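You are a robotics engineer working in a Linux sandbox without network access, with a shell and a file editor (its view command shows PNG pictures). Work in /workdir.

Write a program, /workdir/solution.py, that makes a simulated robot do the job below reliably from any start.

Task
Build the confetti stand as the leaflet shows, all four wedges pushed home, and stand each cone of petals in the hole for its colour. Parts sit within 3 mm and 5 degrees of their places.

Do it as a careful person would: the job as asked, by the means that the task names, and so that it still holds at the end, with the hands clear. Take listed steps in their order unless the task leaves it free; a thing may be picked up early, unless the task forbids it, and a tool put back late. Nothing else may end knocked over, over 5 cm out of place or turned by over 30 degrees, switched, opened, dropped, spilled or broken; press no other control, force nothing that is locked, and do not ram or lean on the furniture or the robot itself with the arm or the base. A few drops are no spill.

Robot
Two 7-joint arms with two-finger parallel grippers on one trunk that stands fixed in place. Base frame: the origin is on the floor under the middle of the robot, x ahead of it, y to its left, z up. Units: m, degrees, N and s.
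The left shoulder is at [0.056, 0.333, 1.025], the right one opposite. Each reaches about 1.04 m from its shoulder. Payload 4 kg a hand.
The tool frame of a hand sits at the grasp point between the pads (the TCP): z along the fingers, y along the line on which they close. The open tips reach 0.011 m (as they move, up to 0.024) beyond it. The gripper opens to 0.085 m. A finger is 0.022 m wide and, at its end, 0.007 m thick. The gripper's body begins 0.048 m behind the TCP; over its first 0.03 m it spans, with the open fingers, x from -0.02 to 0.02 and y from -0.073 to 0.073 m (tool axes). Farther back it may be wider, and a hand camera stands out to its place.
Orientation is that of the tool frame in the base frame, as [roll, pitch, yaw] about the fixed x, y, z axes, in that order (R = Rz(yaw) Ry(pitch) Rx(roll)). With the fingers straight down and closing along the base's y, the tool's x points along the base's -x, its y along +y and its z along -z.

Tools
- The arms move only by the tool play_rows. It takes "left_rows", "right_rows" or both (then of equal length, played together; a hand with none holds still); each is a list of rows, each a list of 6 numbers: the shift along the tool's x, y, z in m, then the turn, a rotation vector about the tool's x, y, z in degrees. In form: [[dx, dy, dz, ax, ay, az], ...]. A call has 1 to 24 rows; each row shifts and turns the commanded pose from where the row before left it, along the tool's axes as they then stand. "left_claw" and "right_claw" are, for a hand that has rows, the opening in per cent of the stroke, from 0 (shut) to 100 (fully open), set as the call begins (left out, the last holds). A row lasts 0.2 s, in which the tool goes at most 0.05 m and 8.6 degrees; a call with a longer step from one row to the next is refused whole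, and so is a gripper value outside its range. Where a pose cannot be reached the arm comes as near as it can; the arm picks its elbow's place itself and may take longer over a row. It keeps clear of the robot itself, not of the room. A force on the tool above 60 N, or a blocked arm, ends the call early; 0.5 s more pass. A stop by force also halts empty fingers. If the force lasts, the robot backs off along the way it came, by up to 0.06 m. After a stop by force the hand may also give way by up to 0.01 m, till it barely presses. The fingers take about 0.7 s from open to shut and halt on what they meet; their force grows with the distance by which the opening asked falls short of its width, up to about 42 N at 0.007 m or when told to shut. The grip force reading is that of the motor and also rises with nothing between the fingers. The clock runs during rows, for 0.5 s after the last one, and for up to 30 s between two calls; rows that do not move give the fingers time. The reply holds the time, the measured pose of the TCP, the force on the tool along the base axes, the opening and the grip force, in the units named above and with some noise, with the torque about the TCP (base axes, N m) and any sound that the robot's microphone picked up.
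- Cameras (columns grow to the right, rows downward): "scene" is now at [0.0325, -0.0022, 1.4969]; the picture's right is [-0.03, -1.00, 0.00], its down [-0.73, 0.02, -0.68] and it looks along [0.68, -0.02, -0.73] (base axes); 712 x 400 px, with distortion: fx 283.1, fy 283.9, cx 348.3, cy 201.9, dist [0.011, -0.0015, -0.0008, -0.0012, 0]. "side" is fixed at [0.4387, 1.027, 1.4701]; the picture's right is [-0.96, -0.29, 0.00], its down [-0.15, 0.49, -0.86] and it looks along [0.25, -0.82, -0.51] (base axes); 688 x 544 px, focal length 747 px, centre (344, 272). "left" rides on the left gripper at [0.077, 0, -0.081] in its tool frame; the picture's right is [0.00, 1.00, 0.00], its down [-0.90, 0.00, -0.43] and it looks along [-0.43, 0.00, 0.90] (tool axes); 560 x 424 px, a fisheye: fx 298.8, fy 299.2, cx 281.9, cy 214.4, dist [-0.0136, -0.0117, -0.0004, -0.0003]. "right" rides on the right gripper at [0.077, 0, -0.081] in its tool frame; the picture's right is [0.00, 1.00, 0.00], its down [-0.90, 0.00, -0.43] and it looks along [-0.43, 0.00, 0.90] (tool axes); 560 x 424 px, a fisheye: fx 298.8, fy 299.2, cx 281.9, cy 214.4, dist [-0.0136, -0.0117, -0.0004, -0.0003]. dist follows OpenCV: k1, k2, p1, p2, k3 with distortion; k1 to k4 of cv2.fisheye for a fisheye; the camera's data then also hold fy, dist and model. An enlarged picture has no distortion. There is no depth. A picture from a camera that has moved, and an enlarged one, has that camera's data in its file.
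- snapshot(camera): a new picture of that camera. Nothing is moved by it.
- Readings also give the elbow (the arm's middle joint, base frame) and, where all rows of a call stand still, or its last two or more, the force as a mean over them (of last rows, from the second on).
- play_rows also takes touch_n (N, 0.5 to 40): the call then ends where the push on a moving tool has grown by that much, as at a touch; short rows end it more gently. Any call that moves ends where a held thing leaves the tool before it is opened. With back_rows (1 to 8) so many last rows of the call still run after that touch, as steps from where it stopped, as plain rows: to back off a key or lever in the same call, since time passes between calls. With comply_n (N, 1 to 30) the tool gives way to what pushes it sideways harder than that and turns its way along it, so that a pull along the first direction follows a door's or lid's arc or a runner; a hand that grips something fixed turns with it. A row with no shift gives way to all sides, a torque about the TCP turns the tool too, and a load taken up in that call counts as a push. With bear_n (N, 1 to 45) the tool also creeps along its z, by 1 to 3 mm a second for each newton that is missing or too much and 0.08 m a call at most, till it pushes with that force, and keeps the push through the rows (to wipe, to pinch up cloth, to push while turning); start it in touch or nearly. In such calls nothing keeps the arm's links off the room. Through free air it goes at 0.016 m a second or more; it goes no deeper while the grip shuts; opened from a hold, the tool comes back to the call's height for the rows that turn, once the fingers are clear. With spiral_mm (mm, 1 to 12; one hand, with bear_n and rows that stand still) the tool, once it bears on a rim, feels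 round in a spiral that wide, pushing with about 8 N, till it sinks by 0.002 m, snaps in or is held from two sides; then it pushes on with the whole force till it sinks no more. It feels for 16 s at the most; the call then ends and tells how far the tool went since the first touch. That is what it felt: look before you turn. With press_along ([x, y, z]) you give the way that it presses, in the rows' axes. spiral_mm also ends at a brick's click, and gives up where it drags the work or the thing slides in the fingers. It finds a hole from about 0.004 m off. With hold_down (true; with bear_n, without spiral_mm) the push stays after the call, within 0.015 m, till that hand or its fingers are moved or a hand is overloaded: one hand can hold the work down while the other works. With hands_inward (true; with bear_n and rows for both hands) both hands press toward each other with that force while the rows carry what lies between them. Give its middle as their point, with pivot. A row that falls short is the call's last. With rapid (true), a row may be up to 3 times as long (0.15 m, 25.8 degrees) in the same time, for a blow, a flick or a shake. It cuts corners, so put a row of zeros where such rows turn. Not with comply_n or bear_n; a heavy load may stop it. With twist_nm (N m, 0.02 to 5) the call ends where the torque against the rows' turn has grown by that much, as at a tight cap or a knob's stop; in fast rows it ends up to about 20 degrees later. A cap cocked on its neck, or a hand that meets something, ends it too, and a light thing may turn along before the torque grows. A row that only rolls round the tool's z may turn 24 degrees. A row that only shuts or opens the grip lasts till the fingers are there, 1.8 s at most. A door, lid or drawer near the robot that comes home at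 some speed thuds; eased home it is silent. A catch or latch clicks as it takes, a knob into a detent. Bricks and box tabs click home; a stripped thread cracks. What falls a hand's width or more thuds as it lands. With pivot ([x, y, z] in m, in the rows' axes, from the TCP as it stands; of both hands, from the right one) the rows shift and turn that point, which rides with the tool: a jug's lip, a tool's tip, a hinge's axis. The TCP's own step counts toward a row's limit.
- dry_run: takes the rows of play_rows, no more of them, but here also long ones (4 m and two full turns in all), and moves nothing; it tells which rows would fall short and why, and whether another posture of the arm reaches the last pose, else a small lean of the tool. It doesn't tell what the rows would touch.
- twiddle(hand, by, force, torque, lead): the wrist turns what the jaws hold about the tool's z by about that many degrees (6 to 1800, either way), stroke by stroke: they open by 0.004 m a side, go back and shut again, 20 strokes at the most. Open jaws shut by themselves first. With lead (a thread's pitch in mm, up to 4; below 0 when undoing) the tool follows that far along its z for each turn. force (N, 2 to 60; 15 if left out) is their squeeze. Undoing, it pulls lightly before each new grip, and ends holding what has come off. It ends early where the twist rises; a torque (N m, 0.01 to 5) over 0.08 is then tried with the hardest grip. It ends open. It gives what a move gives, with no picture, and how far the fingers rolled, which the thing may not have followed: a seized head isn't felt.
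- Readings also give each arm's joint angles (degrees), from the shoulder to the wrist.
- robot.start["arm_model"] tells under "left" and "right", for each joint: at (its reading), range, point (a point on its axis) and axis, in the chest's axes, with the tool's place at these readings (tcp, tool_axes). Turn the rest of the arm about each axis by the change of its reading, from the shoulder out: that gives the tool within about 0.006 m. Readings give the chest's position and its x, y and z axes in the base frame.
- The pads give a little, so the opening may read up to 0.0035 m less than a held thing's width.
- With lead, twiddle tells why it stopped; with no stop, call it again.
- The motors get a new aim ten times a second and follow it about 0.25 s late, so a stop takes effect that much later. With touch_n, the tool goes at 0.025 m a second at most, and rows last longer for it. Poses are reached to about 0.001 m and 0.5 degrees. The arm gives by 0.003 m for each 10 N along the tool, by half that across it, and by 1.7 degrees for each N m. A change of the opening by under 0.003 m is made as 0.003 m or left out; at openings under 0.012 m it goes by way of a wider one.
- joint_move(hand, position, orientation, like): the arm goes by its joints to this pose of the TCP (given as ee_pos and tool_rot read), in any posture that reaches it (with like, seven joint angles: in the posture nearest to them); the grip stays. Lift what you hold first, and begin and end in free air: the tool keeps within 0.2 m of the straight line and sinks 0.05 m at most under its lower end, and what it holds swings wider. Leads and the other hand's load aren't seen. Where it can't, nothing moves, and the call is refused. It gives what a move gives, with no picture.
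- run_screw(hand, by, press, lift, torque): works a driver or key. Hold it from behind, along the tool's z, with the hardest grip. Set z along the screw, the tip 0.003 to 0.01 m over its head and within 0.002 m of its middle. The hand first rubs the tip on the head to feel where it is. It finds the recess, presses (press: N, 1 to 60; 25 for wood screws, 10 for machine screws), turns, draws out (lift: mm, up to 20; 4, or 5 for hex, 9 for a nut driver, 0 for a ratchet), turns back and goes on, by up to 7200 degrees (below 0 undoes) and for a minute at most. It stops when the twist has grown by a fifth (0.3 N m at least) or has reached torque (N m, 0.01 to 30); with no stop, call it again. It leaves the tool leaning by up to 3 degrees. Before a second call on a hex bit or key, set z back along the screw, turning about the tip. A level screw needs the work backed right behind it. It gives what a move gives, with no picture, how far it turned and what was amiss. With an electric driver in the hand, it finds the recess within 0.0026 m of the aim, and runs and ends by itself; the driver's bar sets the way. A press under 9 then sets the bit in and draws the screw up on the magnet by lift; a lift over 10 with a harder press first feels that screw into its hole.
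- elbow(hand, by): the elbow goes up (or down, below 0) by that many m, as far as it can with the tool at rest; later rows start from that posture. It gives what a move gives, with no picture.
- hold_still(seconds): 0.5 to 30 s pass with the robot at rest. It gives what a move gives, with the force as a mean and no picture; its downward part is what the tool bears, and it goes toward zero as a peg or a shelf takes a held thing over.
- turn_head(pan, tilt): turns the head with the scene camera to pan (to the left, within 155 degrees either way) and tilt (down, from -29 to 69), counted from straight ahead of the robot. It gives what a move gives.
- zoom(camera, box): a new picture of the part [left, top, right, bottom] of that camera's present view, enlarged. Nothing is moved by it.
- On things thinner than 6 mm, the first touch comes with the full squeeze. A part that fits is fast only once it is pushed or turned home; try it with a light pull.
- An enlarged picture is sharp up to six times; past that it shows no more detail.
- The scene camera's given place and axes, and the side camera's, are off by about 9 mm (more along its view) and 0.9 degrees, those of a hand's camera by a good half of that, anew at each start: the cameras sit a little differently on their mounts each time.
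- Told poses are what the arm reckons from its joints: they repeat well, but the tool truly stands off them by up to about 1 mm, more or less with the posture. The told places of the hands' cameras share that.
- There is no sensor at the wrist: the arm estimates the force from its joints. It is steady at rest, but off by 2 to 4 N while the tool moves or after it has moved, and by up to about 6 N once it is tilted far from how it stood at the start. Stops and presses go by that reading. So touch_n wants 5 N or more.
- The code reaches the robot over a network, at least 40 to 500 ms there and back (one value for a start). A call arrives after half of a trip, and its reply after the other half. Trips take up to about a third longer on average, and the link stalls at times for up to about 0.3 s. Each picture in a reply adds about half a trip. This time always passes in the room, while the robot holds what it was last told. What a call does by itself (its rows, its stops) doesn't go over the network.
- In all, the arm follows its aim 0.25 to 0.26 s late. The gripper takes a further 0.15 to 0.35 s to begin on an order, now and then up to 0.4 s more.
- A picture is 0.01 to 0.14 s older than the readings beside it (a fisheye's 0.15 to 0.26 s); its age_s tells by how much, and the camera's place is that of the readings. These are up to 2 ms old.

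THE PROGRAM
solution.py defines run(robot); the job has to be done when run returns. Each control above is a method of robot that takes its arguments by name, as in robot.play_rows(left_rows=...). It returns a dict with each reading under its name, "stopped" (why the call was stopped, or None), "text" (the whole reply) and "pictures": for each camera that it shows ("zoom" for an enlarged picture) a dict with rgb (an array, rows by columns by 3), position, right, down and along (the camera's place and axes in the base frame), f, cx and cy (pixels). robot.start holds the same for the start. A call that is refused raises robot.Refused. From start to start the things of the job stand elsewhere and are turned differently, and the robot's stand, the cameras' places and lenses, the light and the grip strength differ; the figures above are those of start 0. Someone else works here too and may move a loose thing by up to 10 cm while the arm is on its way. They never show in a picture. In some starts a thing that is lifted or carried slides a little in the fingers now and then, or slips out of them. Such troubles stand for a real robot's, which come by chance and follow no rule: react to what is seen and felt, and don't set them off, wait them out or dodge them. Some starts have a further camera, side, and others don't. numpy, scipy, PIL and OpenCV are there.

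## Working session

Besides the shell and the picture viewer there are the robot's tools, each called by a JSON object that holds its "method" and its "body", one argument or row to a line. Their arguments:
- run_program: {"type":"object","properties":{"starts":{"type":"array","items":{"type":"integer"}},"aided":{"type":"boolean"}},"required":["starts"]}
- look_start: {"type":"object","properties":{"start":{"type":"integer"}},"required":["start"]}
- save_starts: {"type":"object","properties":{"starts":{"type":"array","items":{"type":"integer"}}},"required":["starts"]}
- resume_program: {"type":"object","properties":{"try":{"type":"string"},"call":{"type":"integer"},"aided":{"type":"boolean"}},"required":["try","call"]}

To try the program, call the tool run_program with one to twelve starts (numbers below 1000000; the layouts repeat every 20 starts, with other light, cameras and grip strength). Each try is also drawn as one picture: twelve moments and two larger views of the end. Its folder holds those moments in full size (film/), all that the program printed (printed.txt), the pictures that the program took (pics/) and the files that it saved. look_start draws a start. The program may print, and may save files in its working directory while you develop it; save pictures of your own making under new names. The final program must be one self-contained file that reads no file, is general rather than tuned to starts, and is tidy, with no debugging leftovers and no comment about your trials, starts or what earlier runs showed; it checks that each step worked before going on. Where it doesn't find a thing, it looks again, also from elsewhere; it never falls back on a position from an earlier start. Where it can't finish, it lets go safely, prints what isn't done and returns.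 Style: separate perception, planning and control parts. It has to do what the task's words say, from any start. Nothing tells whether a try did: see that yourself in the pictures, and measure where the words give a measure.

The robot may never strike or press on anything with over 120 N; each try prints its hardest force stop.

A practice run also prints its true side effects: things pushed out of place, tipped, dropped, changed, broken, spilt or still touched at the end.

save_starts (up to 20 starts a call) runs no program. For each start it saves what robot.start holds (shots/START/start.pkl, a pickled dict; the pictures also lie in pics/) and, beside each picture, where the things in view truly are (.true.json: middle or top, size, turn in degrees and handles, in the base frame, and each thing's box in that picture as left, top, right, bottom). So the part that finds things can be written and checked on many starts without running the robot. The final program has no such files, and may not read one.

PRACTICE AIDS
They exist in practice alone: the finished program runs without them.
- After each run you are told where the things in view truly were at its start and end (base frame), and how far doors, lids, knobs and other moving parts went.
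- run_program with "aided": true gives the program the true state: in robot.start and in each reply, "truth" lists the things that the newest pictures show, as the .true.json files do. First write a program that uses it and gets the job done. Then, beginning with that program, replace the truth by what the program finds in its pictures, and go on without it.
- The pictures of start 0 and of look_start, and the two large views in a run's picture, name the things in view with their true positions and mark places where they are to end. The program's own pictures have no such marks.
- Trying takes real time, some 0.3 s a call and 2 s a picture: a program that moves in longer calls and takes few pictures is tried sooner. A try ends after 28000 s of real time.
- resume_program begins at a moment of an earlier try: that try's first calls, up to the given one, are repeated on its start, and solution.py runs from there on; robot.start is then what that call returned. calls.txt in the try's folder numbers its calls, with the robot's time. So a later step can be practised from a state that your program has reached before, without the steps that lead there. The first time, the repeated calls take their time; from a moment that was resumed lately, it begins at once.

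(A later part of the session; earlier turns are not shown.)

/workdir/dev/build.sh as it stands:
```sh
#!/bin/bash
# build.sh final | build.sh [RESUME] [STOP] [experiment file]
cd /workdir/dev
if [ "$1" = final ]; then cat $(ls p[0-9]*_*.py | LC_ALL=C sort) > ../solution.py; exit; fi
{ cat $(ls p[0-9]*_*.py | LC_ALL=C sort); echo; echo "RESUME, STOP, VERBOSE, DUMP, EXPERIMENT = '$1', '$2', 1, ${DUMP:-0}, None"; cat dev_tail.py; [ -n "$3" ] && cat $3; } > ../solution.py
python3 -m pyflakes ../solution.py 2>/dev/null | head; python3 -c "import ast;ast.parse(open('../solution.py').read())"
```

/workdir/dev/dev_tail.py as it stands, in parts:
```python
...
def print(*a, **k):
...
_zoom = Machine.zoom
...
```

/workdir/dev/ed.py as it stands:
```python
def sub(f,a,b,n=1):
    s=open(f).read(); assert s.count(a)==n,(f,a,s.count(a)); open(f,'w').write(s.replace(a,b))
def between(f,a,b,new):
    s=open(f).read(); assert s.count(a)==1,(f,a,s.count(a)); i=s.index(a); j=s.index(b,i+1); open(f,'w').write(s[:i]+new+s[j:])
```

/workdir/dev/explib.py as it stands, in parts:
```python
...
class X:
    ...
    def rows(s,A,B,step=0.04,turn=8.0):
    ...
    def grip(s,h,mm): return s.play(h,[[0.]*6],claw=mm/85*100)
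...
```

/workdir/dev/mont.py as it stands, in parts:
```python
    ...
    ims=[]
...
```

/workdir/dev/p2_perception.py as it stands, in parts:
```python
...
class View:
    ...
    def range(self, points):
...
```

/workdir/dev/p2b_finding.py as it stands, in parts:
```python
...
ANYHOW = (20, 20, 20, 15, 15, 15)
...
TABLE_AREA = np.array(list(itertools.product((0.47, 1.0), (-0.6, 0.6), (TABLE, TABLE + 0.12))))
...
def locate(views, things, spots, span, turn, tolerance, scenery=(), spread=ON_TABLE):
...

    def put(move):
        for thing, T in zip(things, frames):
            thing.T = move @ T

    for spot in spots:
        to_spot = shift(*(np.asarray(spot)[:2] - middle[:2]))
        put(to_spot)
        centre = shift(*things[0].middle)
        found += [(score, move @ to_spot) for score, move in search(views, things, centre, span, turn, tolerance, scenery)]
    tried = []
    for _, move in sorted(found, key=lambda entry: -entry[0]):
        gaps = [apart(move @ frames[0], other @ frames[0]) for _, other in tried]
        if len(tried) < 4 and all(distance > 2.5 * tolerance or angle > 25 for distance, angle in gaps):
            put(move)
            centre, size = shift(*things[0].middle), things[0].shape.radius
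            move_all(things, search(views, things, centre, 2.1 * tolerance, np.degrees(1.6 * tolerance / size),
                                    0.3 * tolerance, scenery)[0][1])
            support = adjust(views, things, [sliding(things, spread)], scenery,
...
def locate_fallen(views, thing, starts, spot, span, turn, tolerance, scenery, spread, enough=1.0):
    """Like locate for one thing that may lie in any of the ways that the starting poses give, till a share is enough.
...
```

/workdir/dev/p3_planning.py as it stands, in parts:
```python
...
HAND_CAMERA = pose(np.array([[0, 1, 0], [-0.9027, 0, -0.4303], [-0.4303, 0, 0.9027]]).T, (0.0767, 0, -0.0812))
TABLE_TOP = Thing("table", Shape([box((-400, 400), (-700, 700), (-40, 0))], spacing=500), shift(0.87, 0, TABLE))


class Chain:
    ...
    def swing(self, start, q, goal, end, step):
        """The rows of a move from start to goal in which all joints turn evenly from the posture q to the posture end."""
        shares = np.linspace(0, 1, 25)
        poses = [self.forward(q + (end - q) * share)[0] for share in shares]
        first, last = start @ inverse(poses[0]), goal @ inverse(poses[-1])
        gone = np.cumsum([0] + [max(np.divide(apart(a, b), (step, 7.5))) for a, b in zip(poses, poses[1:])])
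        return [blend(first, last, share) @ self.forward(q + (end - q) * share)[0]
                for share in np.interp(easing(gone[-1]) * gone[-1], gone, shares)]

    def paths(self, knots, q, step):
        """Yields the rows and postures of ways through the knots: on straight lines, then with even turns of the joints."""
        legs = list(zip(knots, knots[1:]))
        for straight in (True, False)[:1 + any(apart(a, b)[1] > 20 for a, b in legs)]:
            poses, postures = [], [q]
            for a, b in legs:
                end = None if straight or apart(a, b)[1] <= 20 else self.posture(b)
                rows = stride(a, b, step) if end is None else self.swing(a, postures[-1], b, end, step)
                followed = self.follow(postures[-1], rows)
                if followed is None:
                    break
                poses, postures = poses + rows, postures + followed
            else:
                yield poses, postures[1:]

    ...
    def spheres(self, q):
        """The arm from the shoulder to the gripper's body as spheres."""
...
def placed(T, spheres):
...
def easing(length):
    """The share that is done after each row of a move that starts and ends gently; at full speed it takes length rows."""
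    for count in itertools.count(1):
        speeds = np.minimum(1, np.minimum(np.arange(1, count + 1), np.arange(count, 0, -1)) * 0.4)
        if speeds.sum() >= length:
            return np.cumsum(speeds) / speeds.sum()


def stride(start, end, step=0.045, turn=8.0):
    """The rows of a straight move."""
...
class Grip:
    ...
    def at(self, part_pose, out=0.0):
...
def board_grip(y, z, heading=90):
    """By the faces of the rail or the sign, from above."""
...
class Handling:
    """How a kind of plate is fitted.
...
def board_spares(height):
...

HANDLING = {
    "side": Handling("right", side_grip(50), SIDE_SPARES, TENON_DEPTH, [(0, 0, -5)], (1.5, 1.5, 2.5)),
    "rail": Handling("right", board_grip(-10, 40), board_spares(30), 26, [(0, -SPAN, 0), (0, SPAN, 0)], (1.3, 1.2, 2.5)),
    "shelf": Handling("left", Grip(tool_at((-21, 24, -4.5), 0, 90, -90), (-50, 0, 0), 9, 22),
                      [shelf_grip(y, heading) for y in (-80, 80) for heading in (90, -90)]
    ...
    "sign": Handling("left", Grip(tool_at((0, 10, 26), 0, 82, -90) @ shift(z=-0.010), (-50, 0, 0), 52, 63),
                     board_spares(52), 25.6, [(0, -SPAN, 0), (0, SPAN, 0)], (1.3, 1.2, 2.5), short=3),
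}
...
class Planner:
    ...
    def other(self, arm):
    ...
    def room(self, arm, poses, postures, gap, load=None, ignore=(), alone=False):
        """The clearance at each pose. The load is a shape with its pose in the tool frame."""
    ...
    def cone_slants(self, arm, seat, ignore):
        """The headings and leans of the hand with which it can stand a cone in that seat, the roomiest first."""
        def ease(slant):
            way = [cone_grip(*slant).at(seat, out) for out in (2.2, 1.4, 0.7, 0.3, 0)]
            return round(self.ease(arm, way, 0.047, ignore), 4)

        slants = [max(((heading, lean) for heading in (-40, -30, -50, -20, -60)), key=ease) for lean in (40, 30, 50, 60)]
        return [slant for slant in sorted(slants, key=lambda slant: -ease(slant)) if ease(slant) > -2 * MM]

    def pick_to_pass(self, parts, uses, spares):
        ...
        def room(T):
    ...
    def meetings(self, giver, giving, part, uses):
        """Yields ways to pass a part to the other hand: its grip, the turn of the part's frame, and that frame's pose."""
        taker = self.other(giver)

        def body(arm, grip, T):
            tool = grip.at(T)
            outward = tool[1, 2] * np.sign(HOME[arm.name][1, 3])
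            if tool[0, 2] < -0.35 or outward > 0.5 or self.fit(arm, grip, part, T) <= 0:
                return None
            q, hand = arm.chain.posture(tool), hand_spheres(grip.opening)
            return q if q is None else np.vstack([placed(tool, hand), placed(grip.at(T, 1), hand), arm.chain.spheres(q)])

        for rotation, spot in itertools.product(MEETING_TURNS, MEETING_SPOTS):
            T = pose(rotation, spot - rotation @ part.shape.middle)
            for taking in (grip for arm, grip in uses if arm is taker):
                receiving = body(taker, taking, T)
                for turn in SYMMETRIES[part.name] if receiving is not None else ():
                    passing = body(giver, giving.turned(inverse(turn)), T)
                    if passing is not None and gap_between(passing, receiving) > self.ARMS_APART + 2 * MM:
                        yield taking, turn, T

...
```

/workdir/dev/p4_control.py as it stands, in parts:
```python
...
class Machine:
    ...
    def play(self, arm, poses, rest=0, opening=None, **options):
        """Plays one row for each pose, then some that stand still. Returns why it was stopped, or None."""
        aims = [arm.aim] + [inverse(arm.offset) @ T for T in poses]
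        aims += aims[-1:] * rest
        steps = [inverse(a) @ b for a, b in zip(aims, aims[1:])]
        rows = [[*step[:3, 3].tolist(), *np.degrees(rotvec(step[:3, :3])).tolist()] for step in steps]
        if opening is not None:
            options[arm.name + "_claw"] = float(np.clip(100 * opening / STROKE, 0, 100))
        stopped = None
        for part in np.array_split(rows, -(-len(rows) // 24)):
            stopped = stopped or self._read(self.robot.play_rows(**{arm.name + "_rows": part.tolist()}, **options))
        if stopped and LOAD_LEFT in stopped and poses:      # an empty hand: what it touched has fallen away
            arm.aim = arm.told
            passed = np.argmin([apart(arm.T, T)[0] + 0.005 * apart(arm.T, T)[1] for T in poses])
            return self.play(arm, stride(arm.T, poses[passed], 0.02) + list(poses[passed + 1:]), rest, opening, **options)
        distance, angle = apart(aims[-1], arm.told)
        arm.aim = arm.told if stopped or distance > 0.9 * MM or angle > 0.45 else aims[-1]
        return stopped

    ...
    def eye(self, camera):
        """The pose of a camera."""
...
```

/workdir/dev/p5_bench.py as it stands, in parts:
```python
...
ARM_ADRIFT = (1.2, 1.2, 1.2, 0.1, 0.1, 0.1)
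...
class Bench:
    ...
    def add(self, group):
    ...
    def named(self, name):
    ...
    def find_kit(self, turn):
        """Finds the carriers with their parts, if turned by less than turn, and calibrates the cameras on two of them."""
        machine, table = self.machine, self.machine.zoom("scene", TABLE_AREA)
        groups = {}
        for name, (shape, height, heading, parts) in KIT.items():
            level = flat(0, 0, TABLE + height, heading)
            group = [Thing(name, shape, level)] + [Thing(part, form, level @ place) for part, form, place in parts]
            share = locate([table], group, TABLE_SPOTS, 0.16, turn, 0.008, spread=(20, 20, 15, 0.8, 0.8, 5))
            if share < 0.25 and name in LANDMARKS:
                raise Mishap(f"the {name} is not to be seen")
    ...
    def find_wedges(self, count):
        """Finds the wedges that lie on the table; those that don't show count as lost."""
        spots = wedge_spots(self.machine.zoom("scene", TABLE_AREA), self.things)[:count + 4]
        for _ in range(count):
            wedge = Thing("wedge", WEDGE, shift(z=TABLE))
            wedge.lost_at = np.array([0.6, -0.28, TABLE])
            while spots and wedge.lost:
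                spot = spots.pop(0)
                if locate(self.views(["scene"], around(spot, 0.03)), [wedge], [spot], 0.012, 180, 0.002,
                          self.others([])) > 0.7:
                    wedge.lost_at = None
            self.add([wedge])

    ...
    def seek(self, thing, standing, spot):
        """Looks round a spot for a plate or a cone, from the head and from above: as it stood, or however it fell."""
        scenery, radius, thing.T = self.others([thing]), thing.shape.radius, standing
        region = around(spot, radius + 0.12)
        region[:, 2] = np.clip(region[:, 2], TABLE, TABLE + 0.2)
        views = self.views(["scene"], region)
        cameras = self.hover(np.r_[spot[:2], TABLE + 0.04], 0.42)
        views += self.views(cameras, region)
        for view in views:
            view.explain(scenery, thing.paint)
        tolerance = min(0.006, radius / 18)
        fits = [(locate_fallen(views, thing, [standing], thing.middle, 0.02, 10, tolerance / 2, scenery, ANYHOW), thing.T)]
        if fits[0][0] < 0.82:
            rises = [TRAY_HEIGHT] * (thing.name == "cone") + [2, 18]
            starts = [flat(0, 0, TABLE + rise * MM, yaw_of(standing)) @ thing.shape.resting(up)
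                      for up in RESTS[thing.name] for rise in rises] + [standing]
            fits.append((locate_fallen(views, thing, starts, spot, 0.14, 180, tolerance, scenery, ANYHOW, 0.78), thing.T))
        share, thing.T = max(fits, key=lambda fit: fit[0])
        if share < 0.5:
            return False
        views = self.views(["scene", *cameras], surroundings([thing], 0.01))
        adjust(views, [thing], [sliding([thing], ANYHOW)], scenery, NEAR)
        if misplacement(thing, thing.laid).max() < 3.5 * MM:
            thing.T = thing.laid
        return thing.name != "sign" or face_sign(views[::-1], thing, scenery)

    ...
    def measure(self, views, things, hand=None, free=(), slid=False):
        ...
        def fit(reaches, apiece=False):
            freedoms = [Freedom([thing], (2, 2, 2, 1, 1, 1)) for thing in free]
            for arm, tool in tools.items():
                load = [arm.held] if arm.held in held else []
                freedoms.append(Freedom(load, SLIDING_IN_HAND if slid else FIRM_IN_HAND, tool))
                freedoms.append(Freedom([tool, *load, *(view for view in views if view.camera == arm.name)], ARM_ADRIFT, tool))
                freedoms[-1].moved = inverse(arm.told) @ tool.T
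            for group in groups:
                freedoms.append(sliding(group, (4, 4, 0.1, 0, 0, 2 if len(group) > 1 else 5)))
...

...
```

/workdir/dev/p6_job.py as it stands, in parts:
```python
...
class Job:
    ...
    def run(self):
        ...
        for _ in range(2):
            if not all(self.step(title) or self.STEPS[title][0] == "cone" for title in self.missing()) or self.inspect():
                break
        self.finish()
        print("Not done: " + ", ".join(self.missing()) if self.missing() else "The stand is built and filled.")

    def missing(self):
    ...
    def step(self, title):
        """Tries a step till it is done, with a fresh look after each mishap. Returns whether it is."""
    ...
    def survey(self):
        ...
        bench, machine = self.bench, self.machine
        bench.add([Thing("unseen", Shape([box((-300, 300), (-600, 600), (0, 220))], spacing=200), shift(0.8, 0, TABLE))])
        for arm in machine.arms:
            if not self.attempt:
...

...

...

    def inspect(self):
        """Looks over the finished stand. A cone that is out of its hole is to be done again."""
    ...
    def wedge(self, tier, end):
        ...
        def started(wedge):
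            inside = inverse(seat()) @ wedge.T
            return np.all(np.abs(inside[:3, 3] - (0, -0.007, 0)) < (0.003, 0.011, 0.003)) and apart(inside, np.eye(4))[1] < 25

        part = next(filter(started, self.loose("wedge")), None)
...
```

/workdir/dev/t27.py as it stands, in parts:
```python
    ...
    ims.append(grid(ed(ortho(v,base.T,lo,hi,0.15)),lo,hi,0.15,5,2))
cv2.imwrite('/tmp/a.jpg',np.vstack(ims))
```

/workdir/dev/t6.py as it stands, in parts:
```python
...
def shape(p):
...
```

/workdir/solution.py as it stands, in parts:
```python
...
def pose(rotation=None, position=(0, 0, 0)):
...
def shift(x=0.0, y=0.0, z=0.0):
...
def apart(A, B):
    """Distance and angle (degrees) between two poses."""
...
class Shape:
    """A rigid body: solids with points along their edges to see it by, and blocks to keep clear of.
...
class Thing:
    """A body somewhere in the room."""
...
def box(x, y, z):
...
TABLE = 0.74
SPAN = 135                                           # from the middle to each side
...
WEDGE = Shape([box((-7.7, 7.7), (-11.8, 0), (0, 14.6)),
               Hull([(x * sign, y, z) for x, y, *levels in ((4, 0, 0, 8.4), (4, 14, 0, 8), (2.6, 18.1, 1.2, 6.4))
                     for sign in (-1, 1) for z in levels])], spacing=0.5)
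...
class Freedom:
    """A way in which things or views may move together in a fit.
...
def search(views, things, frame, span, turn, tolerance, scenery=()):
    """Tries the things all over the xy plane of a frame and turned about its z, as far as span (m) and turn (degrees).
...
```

```bash
cd /workdir/dev; python3 - <<'E'
from ed import *
sub('p2b_finding.py',"""        centre = shift(*things[0].middle)
        found += [(score, move @ to_spot) for score, move in search(views, things, centre, span, turn, tolerance, scenery)]
""","""        moves = search(views, things, shift(*things[0].middle), span, turn, tolerance, scenery)
        found += [(score, move @ to_spot) for score, move in moves]
""")
f='p3_planning.py'
sub(f,'"""The rows of a move from start to goal in which all joints turn evenly from the posture q to the posture end."""','"""The rows of a move from start to goal in which all joints turn evenly, from the posture q to end."""')
sub(f,'"""Yields the rows and postures of ways through the knots: on straight lines, then with even turns of the joints."""','"""Yields the rows and postures of ways through the knots: first straight, then with even joint turns."""')
sub(f,'"""The share that is done after each row of a move that starts and ends gently; at full speed it takes length rows."""','"""The share done after each row of a move that starts and ends gently. At full speed it takes length rows."""')
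sub(f,'''    "rail": Handling("right", board_grip(-10, 40), board_spares(30), 26, [(0, -SPAN, 0), (0, SPAN, 0)], (1.3, 1.2, 2.5)),
''','''    "rail": Handling("right", board_grip(-10, 40), board_spares(30), 26, BOARD_JOINTS, (1.3, 1.2, 2.5)),
''')
sub(f,"board_spares(52), 25.6, [(0, -SPAN, 0), (0, SPAN, 0)], (1.3","board_spares(52), 25.6, BOARD_JOINTS, (1.3")
sub(f,"\nHANDLING = {","BOARD_JOINTS = [(0, -SPAN, 0), (0, SPAN, 0)]\n\nHANDLING = {")
sub(f,"""        slants = [max(((heading, lean) for heading in (-40, -30, -50, -20, -60)), key=ease) for lean in (40, 30, 50, 60)]
""","""        slants = [max(((heading, lean) for heading in (-40, -30, -50, -20, -60)), key=ease)
                  for lean in (40, 30, 50, 60)]
""")
sub(f,"""            if (turn % 30 and 12 < turn % 180 < 168) or np.any(np.abs(part.middle + move - (0.76, 0, 0))[:2] > (0.2, 0.52)) \\
                    or any(room(T) < tightest for T in [end, *(shift(*move * k / 4) @ part.T for k in (1, 2, 3))]):
                continue
""","""            worth_trying = turn % 30 == 0 or not 12 < turn % 180 < 168
            well_on_table = np.all(np.abs(part.middle + move - (0.76, 0, 0))[:2] <= (0.2, 0.52))
            passed = [end, *(shift(*move * k / 4) @ part.T for k in (1, 2, 3))]
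            if not worth_trying or not well_on_table or any(room(T) < tightest for T in passed):
                continue
""")
sub(f,'''"""Yields ways to pass a part to the other hand: its grip, the turn of the part's frame, and that frame's pose."""''','''"""Yields ways to pass a part to the other hand: its grip, a turn of the part's frame, and that frame's pose."""''')
sub(f,"""            return q if q is None else np.vstack([placed(tool, hand), placed(grip.at(T, 1), hand), arm.chain.spheres(q)])
""","""            if q is None:
                return None
            return np.vstack([placed(tool, hand), placed(grip.at(T, 1), hand), arm.chain.spheres(q)])
""")
sub('p4_control.py',"""            return self.play(arm, stride(arm.T, poses[passed], 0.02) + list(poses[passed + 1:]), rest, opening, **options)
""","""            remaining = stride(arm.T, poses[passed], 0.02) + list(poses[passed + 1:])
            return self.play(arm, remaining, rest, opening, **options)
""")
f='p5_bench.py'
sub(f,'"""Finds the carriers with their parts, if turned by less than turn, and calibrates the cameras on two of them."""','"""Finds the carriers with their parts, if turned by less than turn, and calibrates the cameras on two."""')
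sub(f,"""        fits = [(locate_fallen(views, thing, [standing], thing.middle, 0.02, 10, tolerance / 2, scenery, ANYHOW), thing.T)]
        if fits[0][0] < 0.82:
""","""        share = locate_fallen(views, thing, [standing], thing.middle, 0.02, 10, tolerance / 2, scenery, ANYHOW)
        fits = [(share, thing.T)]
        if share < 0.82:
""")
sub(f,"""            fits.append((locate_fallen(views, thing, starts, spot, 0.14, 180, tolerance, scenery, ANYHOW, 0.78), thing.T))
""","""            share = locate_fallen(views, thing, starts, spot, 0.14, 180, tolerance, scenery, ANYHOW, 0.78)
            fits.append((share, thing.T))
""")
sub(f,"""                freedoms.append(Freedom([tool, *load, *(view for view in views if view.camera == arm.name)], ARM_ADRIFT, tool))
""","""                riding = [view for view in views if view.camera == arm.name]
                freedoms.append(Freedom([tool, *load, *riding], ARM_ADRIFT, tool))
""")
sub(f,"""            wedge.lost_at = np.array([0.6, -0.28, TABLE])
""","""            wedge.lost_at = np.mean([other.middle for other in self.named("wedge") if not other.lost] or TABLE_AREA, 0)
""") if 0 else None
f='p6_job.py'
sub(f,"""            if not all(self.step(title) or self.STEPS[title][0] == "cone" for title in self.missing()) or self.inspect():
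                break
""","""            built = all(self.step(title) or self.STEPS[title][0] == "cone" for title in self.missing())
            if not built or self.inspect():
                break
""")
sub(f,"""        bench.add([Thing("unseen", Shape([box((-300, 300), (-600, 600), (0, 220))], spacing=200), shift(0.8, 0, TABLE))])
""","""        bench.add([Thing("unseen", UNSEEN, shift(0.8, 0, TABLE))])
""")
sub(f,"""            return np.all(np.abs(inside[:3, 3] - (0, -0.007, 0)) < (0.003, 0.011, 0.003)) and apart(inside, np.eye(4))[1] < 25
""","""            in_hole = np.all(np.abs(inside[:3, 3] - (0, -0.007, 0)) < (0.003, 0.011, 0.003))
            return in_hole and apart(inside, np.eye(4))[1] < 25
""")
sub('p3_planning.py',"""shift(0.87, 0, TABLE))
""","""shift(0.87, 0, TABLE))
UNSEEN = Shape([box((-300, 300), (-600, 600), (0, 220))], spacing=200)       # kept clear till the kit is found
""")
sub('p5_bench.py',"""            wedge = Thing("wedge", WEDGE, shift(z=TABLE))
            wedge.lost_at = np.array([0.6, -0.28, TABLE])
""","""            found = [wedge.middle for wedge in self.named("wedge") if not wedge.lost]
            wedge = Thing("wedge", WEDGE, shift(z=TABLE))
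            wedge.lost_at = np.mean(found or TABLE_AREA, 0)
""")
E
awk 'length>120{print FILENAME":"FNR": "length": "$0}' p[0-9]*_*.py; ./build.sh final; python3 -m pyflakes ../solution.py; python3 -m pycodestyle --max-line-length=120 ../solution.py 2>/dev/null | head; grep -n -B3 -A3 "BOARD_JOINTS =" ../solution.py; ls ../runs/030_start38/pics | head -30; ls ../runs/030_start38/pics | wc -l
```

```text
1159-               *edge_grips([(78.1, 0, 152)], 24, (1, 0, 0), (0, 1, 0), 9, (0, -15, 15, -30, 30)),
1160-               *(Grip(tool_at((78, 0, 175), heading, lean), (0, 0, 50), 9, 28)
1161-                 for lean in (0, 30) for heading in (0, 180))]
1162:BOARD_JOINTS = [(0, -SPAN, 0), (0, SPAN, 0)]
1163-
1164-HANDLING = {
1165-    "side": Handling("right", side_grip(50), SIDE_SPARES, TENON_DEPTH, [(0, 0, -5)], (1.5, 1.5, 2.5)),
000_left.json
000_left.png
000_right.json
000_right.png
000_scene.json
000_scene.png
000_side.json
000_side.png
013_scene.json
013_scene.png
014_zoom.json
014_zoom.png
015_zoom.json
015_zoom.png
018_zoom.json
018_zoom.png
021_zoom.json
021_zoom.png
023_zoom.json
023_zoom.png
029_zoom.json
029_zoom.png
031_zoom.json
031_zoom.png
034_zoom.json
034_zoom.png
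038_zoom.json
038_zoom.png
039_zoom.json
039_zoom.png
560
python3.13: No module named pyflakes
```

```bash
cd /workdir/dev; cat > t29.py <<'E'
import sys,glob,json,cv2,numpy as np
d=sys.argv[1]
fs=sorted(glob.glob(f'/workdir/runs/{d}/pics/*_zoom.png'))
ims=[cv2.imread(f) for f in fs[:26]]
from mont import montage
tiles=[]
for f,im in zip(fs,ims):
    t=cv2.resize(im,(240,int(240*im.shape[0]/im.shape[1])))[:200]; t=np.pad(t,((0,200-t.shape[0]),(0,0),(0,0)))
    cv2.putText(t,f.split('/')[-1][:3],(3,15),0,0.5,(0,255,0),1); tiles.append(t)
tiles+= [np.zeros_like(tiles[0])]*(-len(tiles)%6)
cv2.imwrite('/tmp/a.jpg',np.vstack([np.hstack(tiles[i:i+6]) for i in range(0,len(tiles),6)]))
print(fs[-3:])
E
python3 t29.py 030_start38; ls ../runs/030_start38/film
```

```text
['/workdir/runs/030_start38/pics/732_zoom.png', '/workdir/runs/030_start38/pics/733_zoom.png', '/workdir/runs/030_start38/pics/736_zoom.png']
00_0s.png
01_55s.png
02_80s.png
03_119s.png
04_178s.png
05_261s.png
06_328s.png
07_457s.png
08_628s.png
09_820s.png
10_921s.png
11_1071s.png
```

View /tmp/a.jpg

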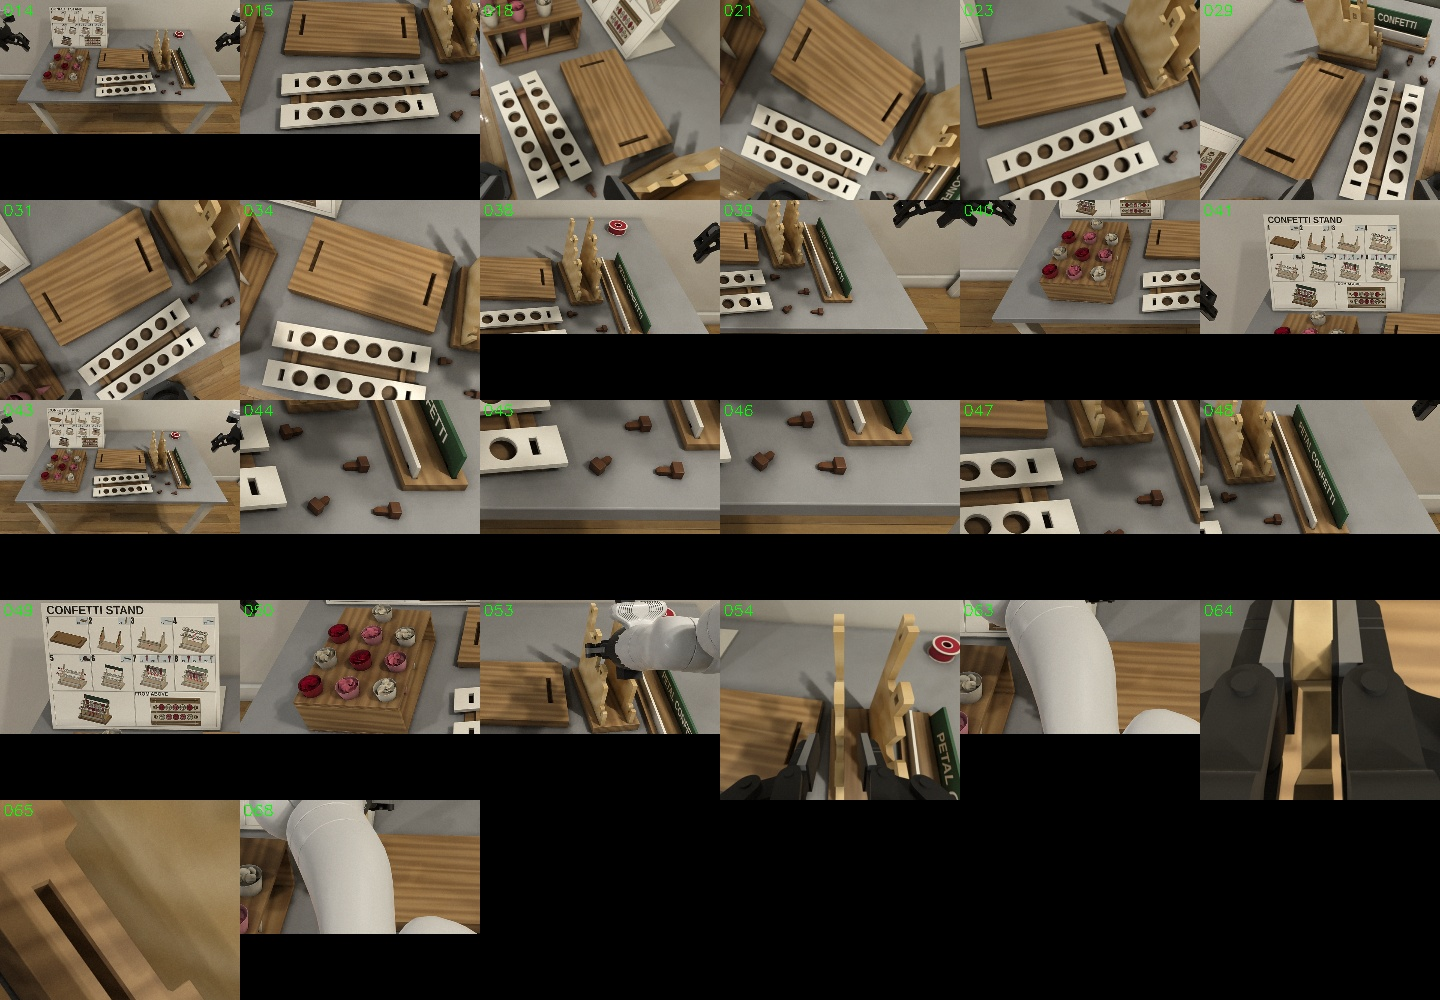

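```bash
cd /workdir/dev; cat > verify.py <<'E'
"""leaflet zoom beside the last zoom of each try"""
import sys,glob,json,cv2,numpy as np
def bright(im): return np.clip(255*(im/max(60.,np.percentile(im,98)))**0.8,0,255).astype(np.uint8)
rows=[]
for d in sys.argv[2:]:
    fs=sorted(glob.glob(f'/workdir/runs/{d}/pics/*_zoom.png'),key=lambda f:int(f.split('/')[-1].split('_')[0]))
    def score(f):
        im=cv2.imread(f)
        if im.shape[1]<1.5*im.shape[0]: return -1
        g=cv2.cvtColor(bright(im),cv2.COLOR_BGR2GRAY)
        return np.mean(cv2.morphologyEx(g,cv2.MORPH_BLACKHAT,np.ones((7,7)))>50)*np.mean(g>170)
    lf=cv2.imread(max(fs[12:26],key=score)); end=cv2.imread(fs[-1])
    h,w=lf.shape[:2]
    crop=cv2.resize(lf[int(h*.66):,int(w*.48):int(w*.92)],None,fx=1.6,fy=1.6,interpolation=cv2.INTER_CUBIC)
    crop=np.pad(bright(crop),((0,400-crop.shape[0]),(0,0),(0,0)))
    end=bright(cv2.resize(end,(712,400)))[:,90:622]
    t=np.hstack([crop,end]); cv2.putText(t,d,(5,380),0,0.9,(0,255,0),2); rows.append(cv2.resize(t,(950,368),interpolation=cv2.INTER_AREA))
rows+=[np.zeros_like(rows[0])]*(len(rows)%2)
cv2.imwrite(sys.argv[1],np.vstack([np.hstack(rows[i:i+2]) for i in range(0,len(rows),2)]),[cv2.IMWRITE_JPEG_QUALITY,92])
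E
python3 verify.py /tmp/v1.jpg 030_start{38,39,40,41,42,43}; cp ../runs/030_start38/pics/049_zoom.png /tmp/l.png; python3 -c "
import cv2
im=cv2.imread('/tmp/l.png'); cv2.imwrite('/tmp/l.jpg',cv2.resize(im,None,fx=2.2,fy=2.2,interpolation=cv2.INTER_CUBIC))"
```

```text
(no output)
```

View /tmp/v1.jpg

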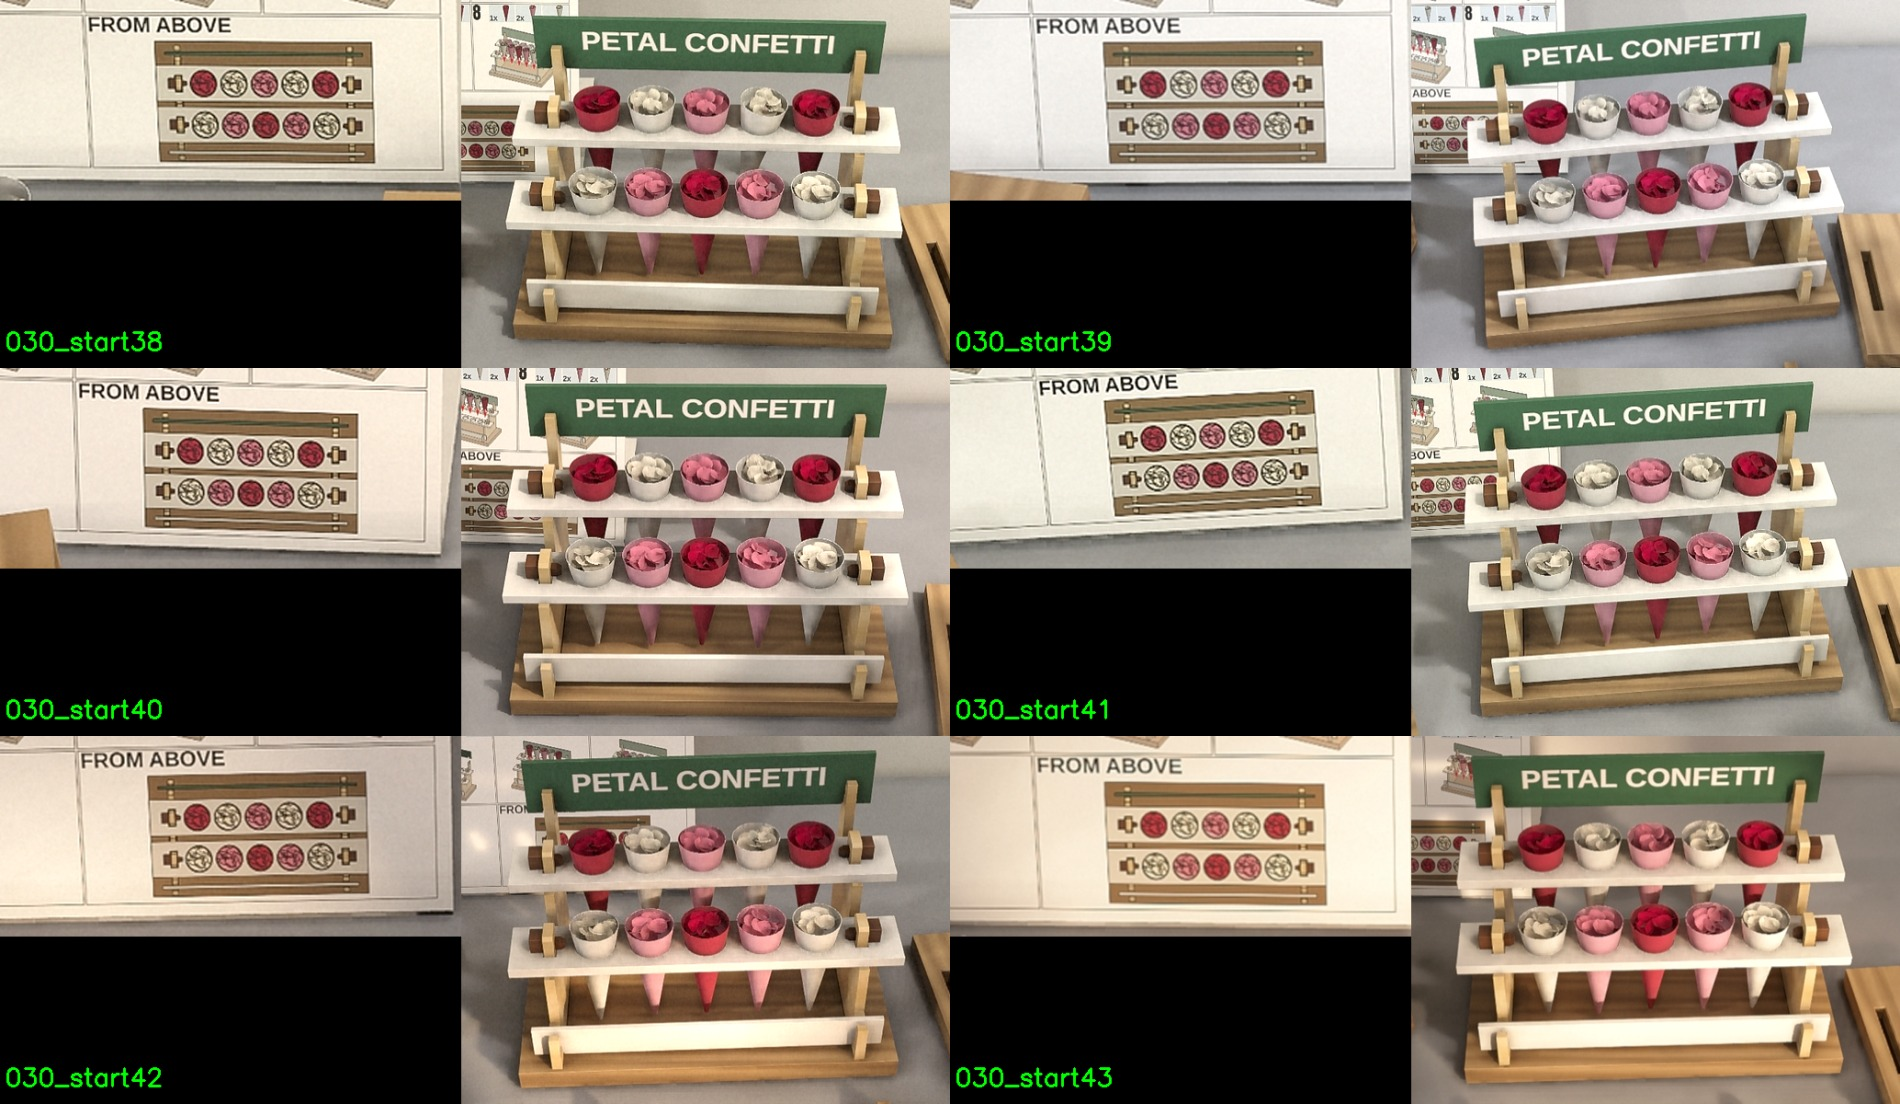

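View /tmp/l.jpg

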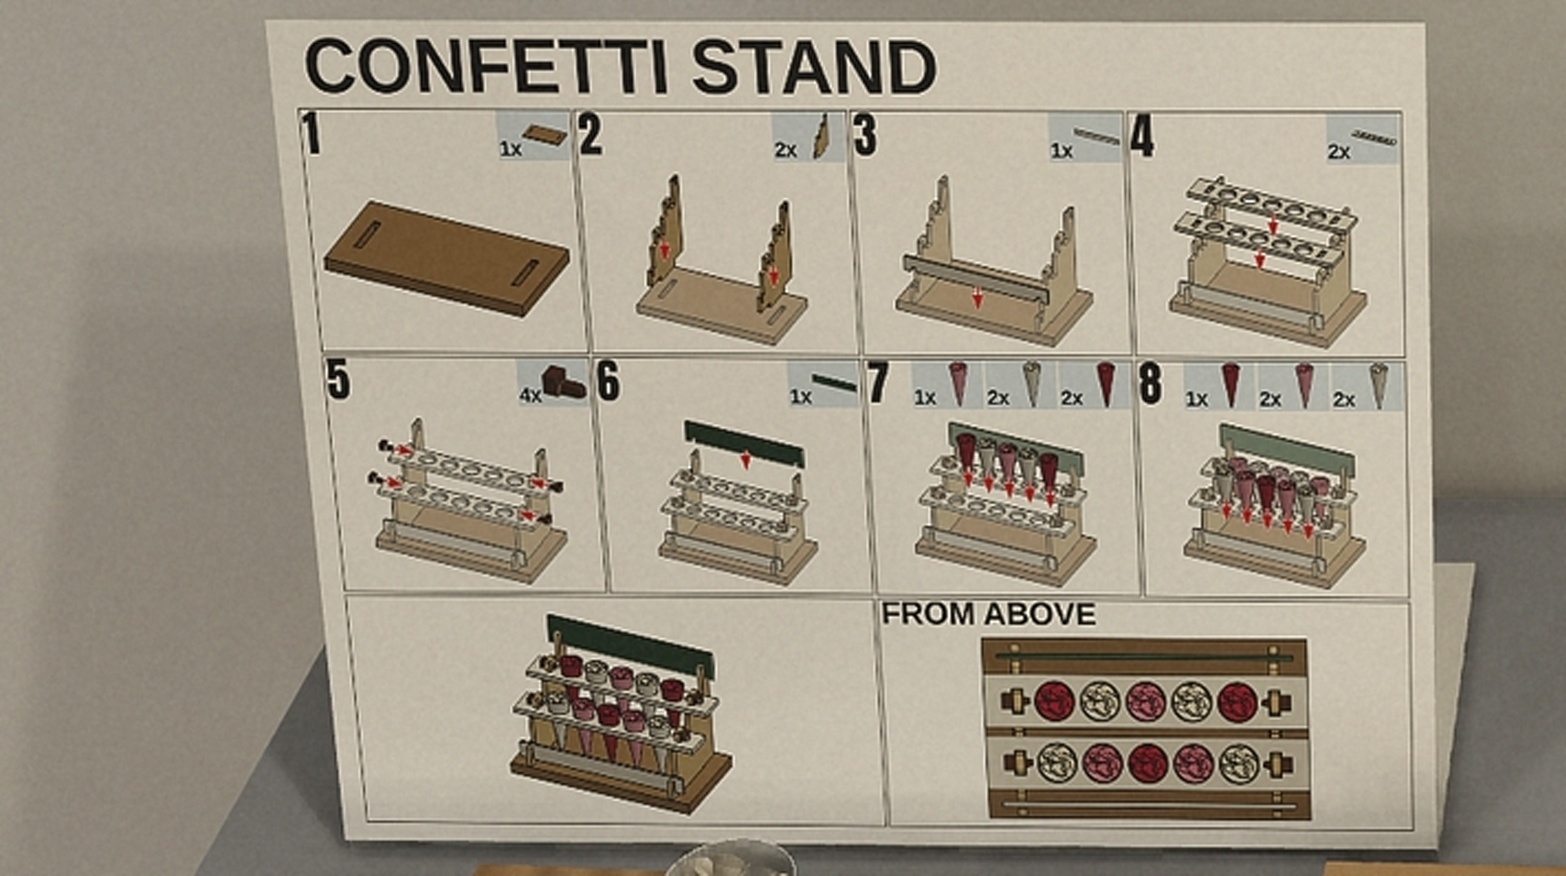

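```bash
cd /workdir/dev; ./build.sh final; python3 -c "import sys; sys.path.insert(0,'..'); import solution"; grep -c . ../solution.py; grep -n "truth\|pickle\|open(" ../solution.py; cp ../solution.py /workdir/dev/old/final_a.py; rm -rf ../__pycache__
```

```text
1978
```

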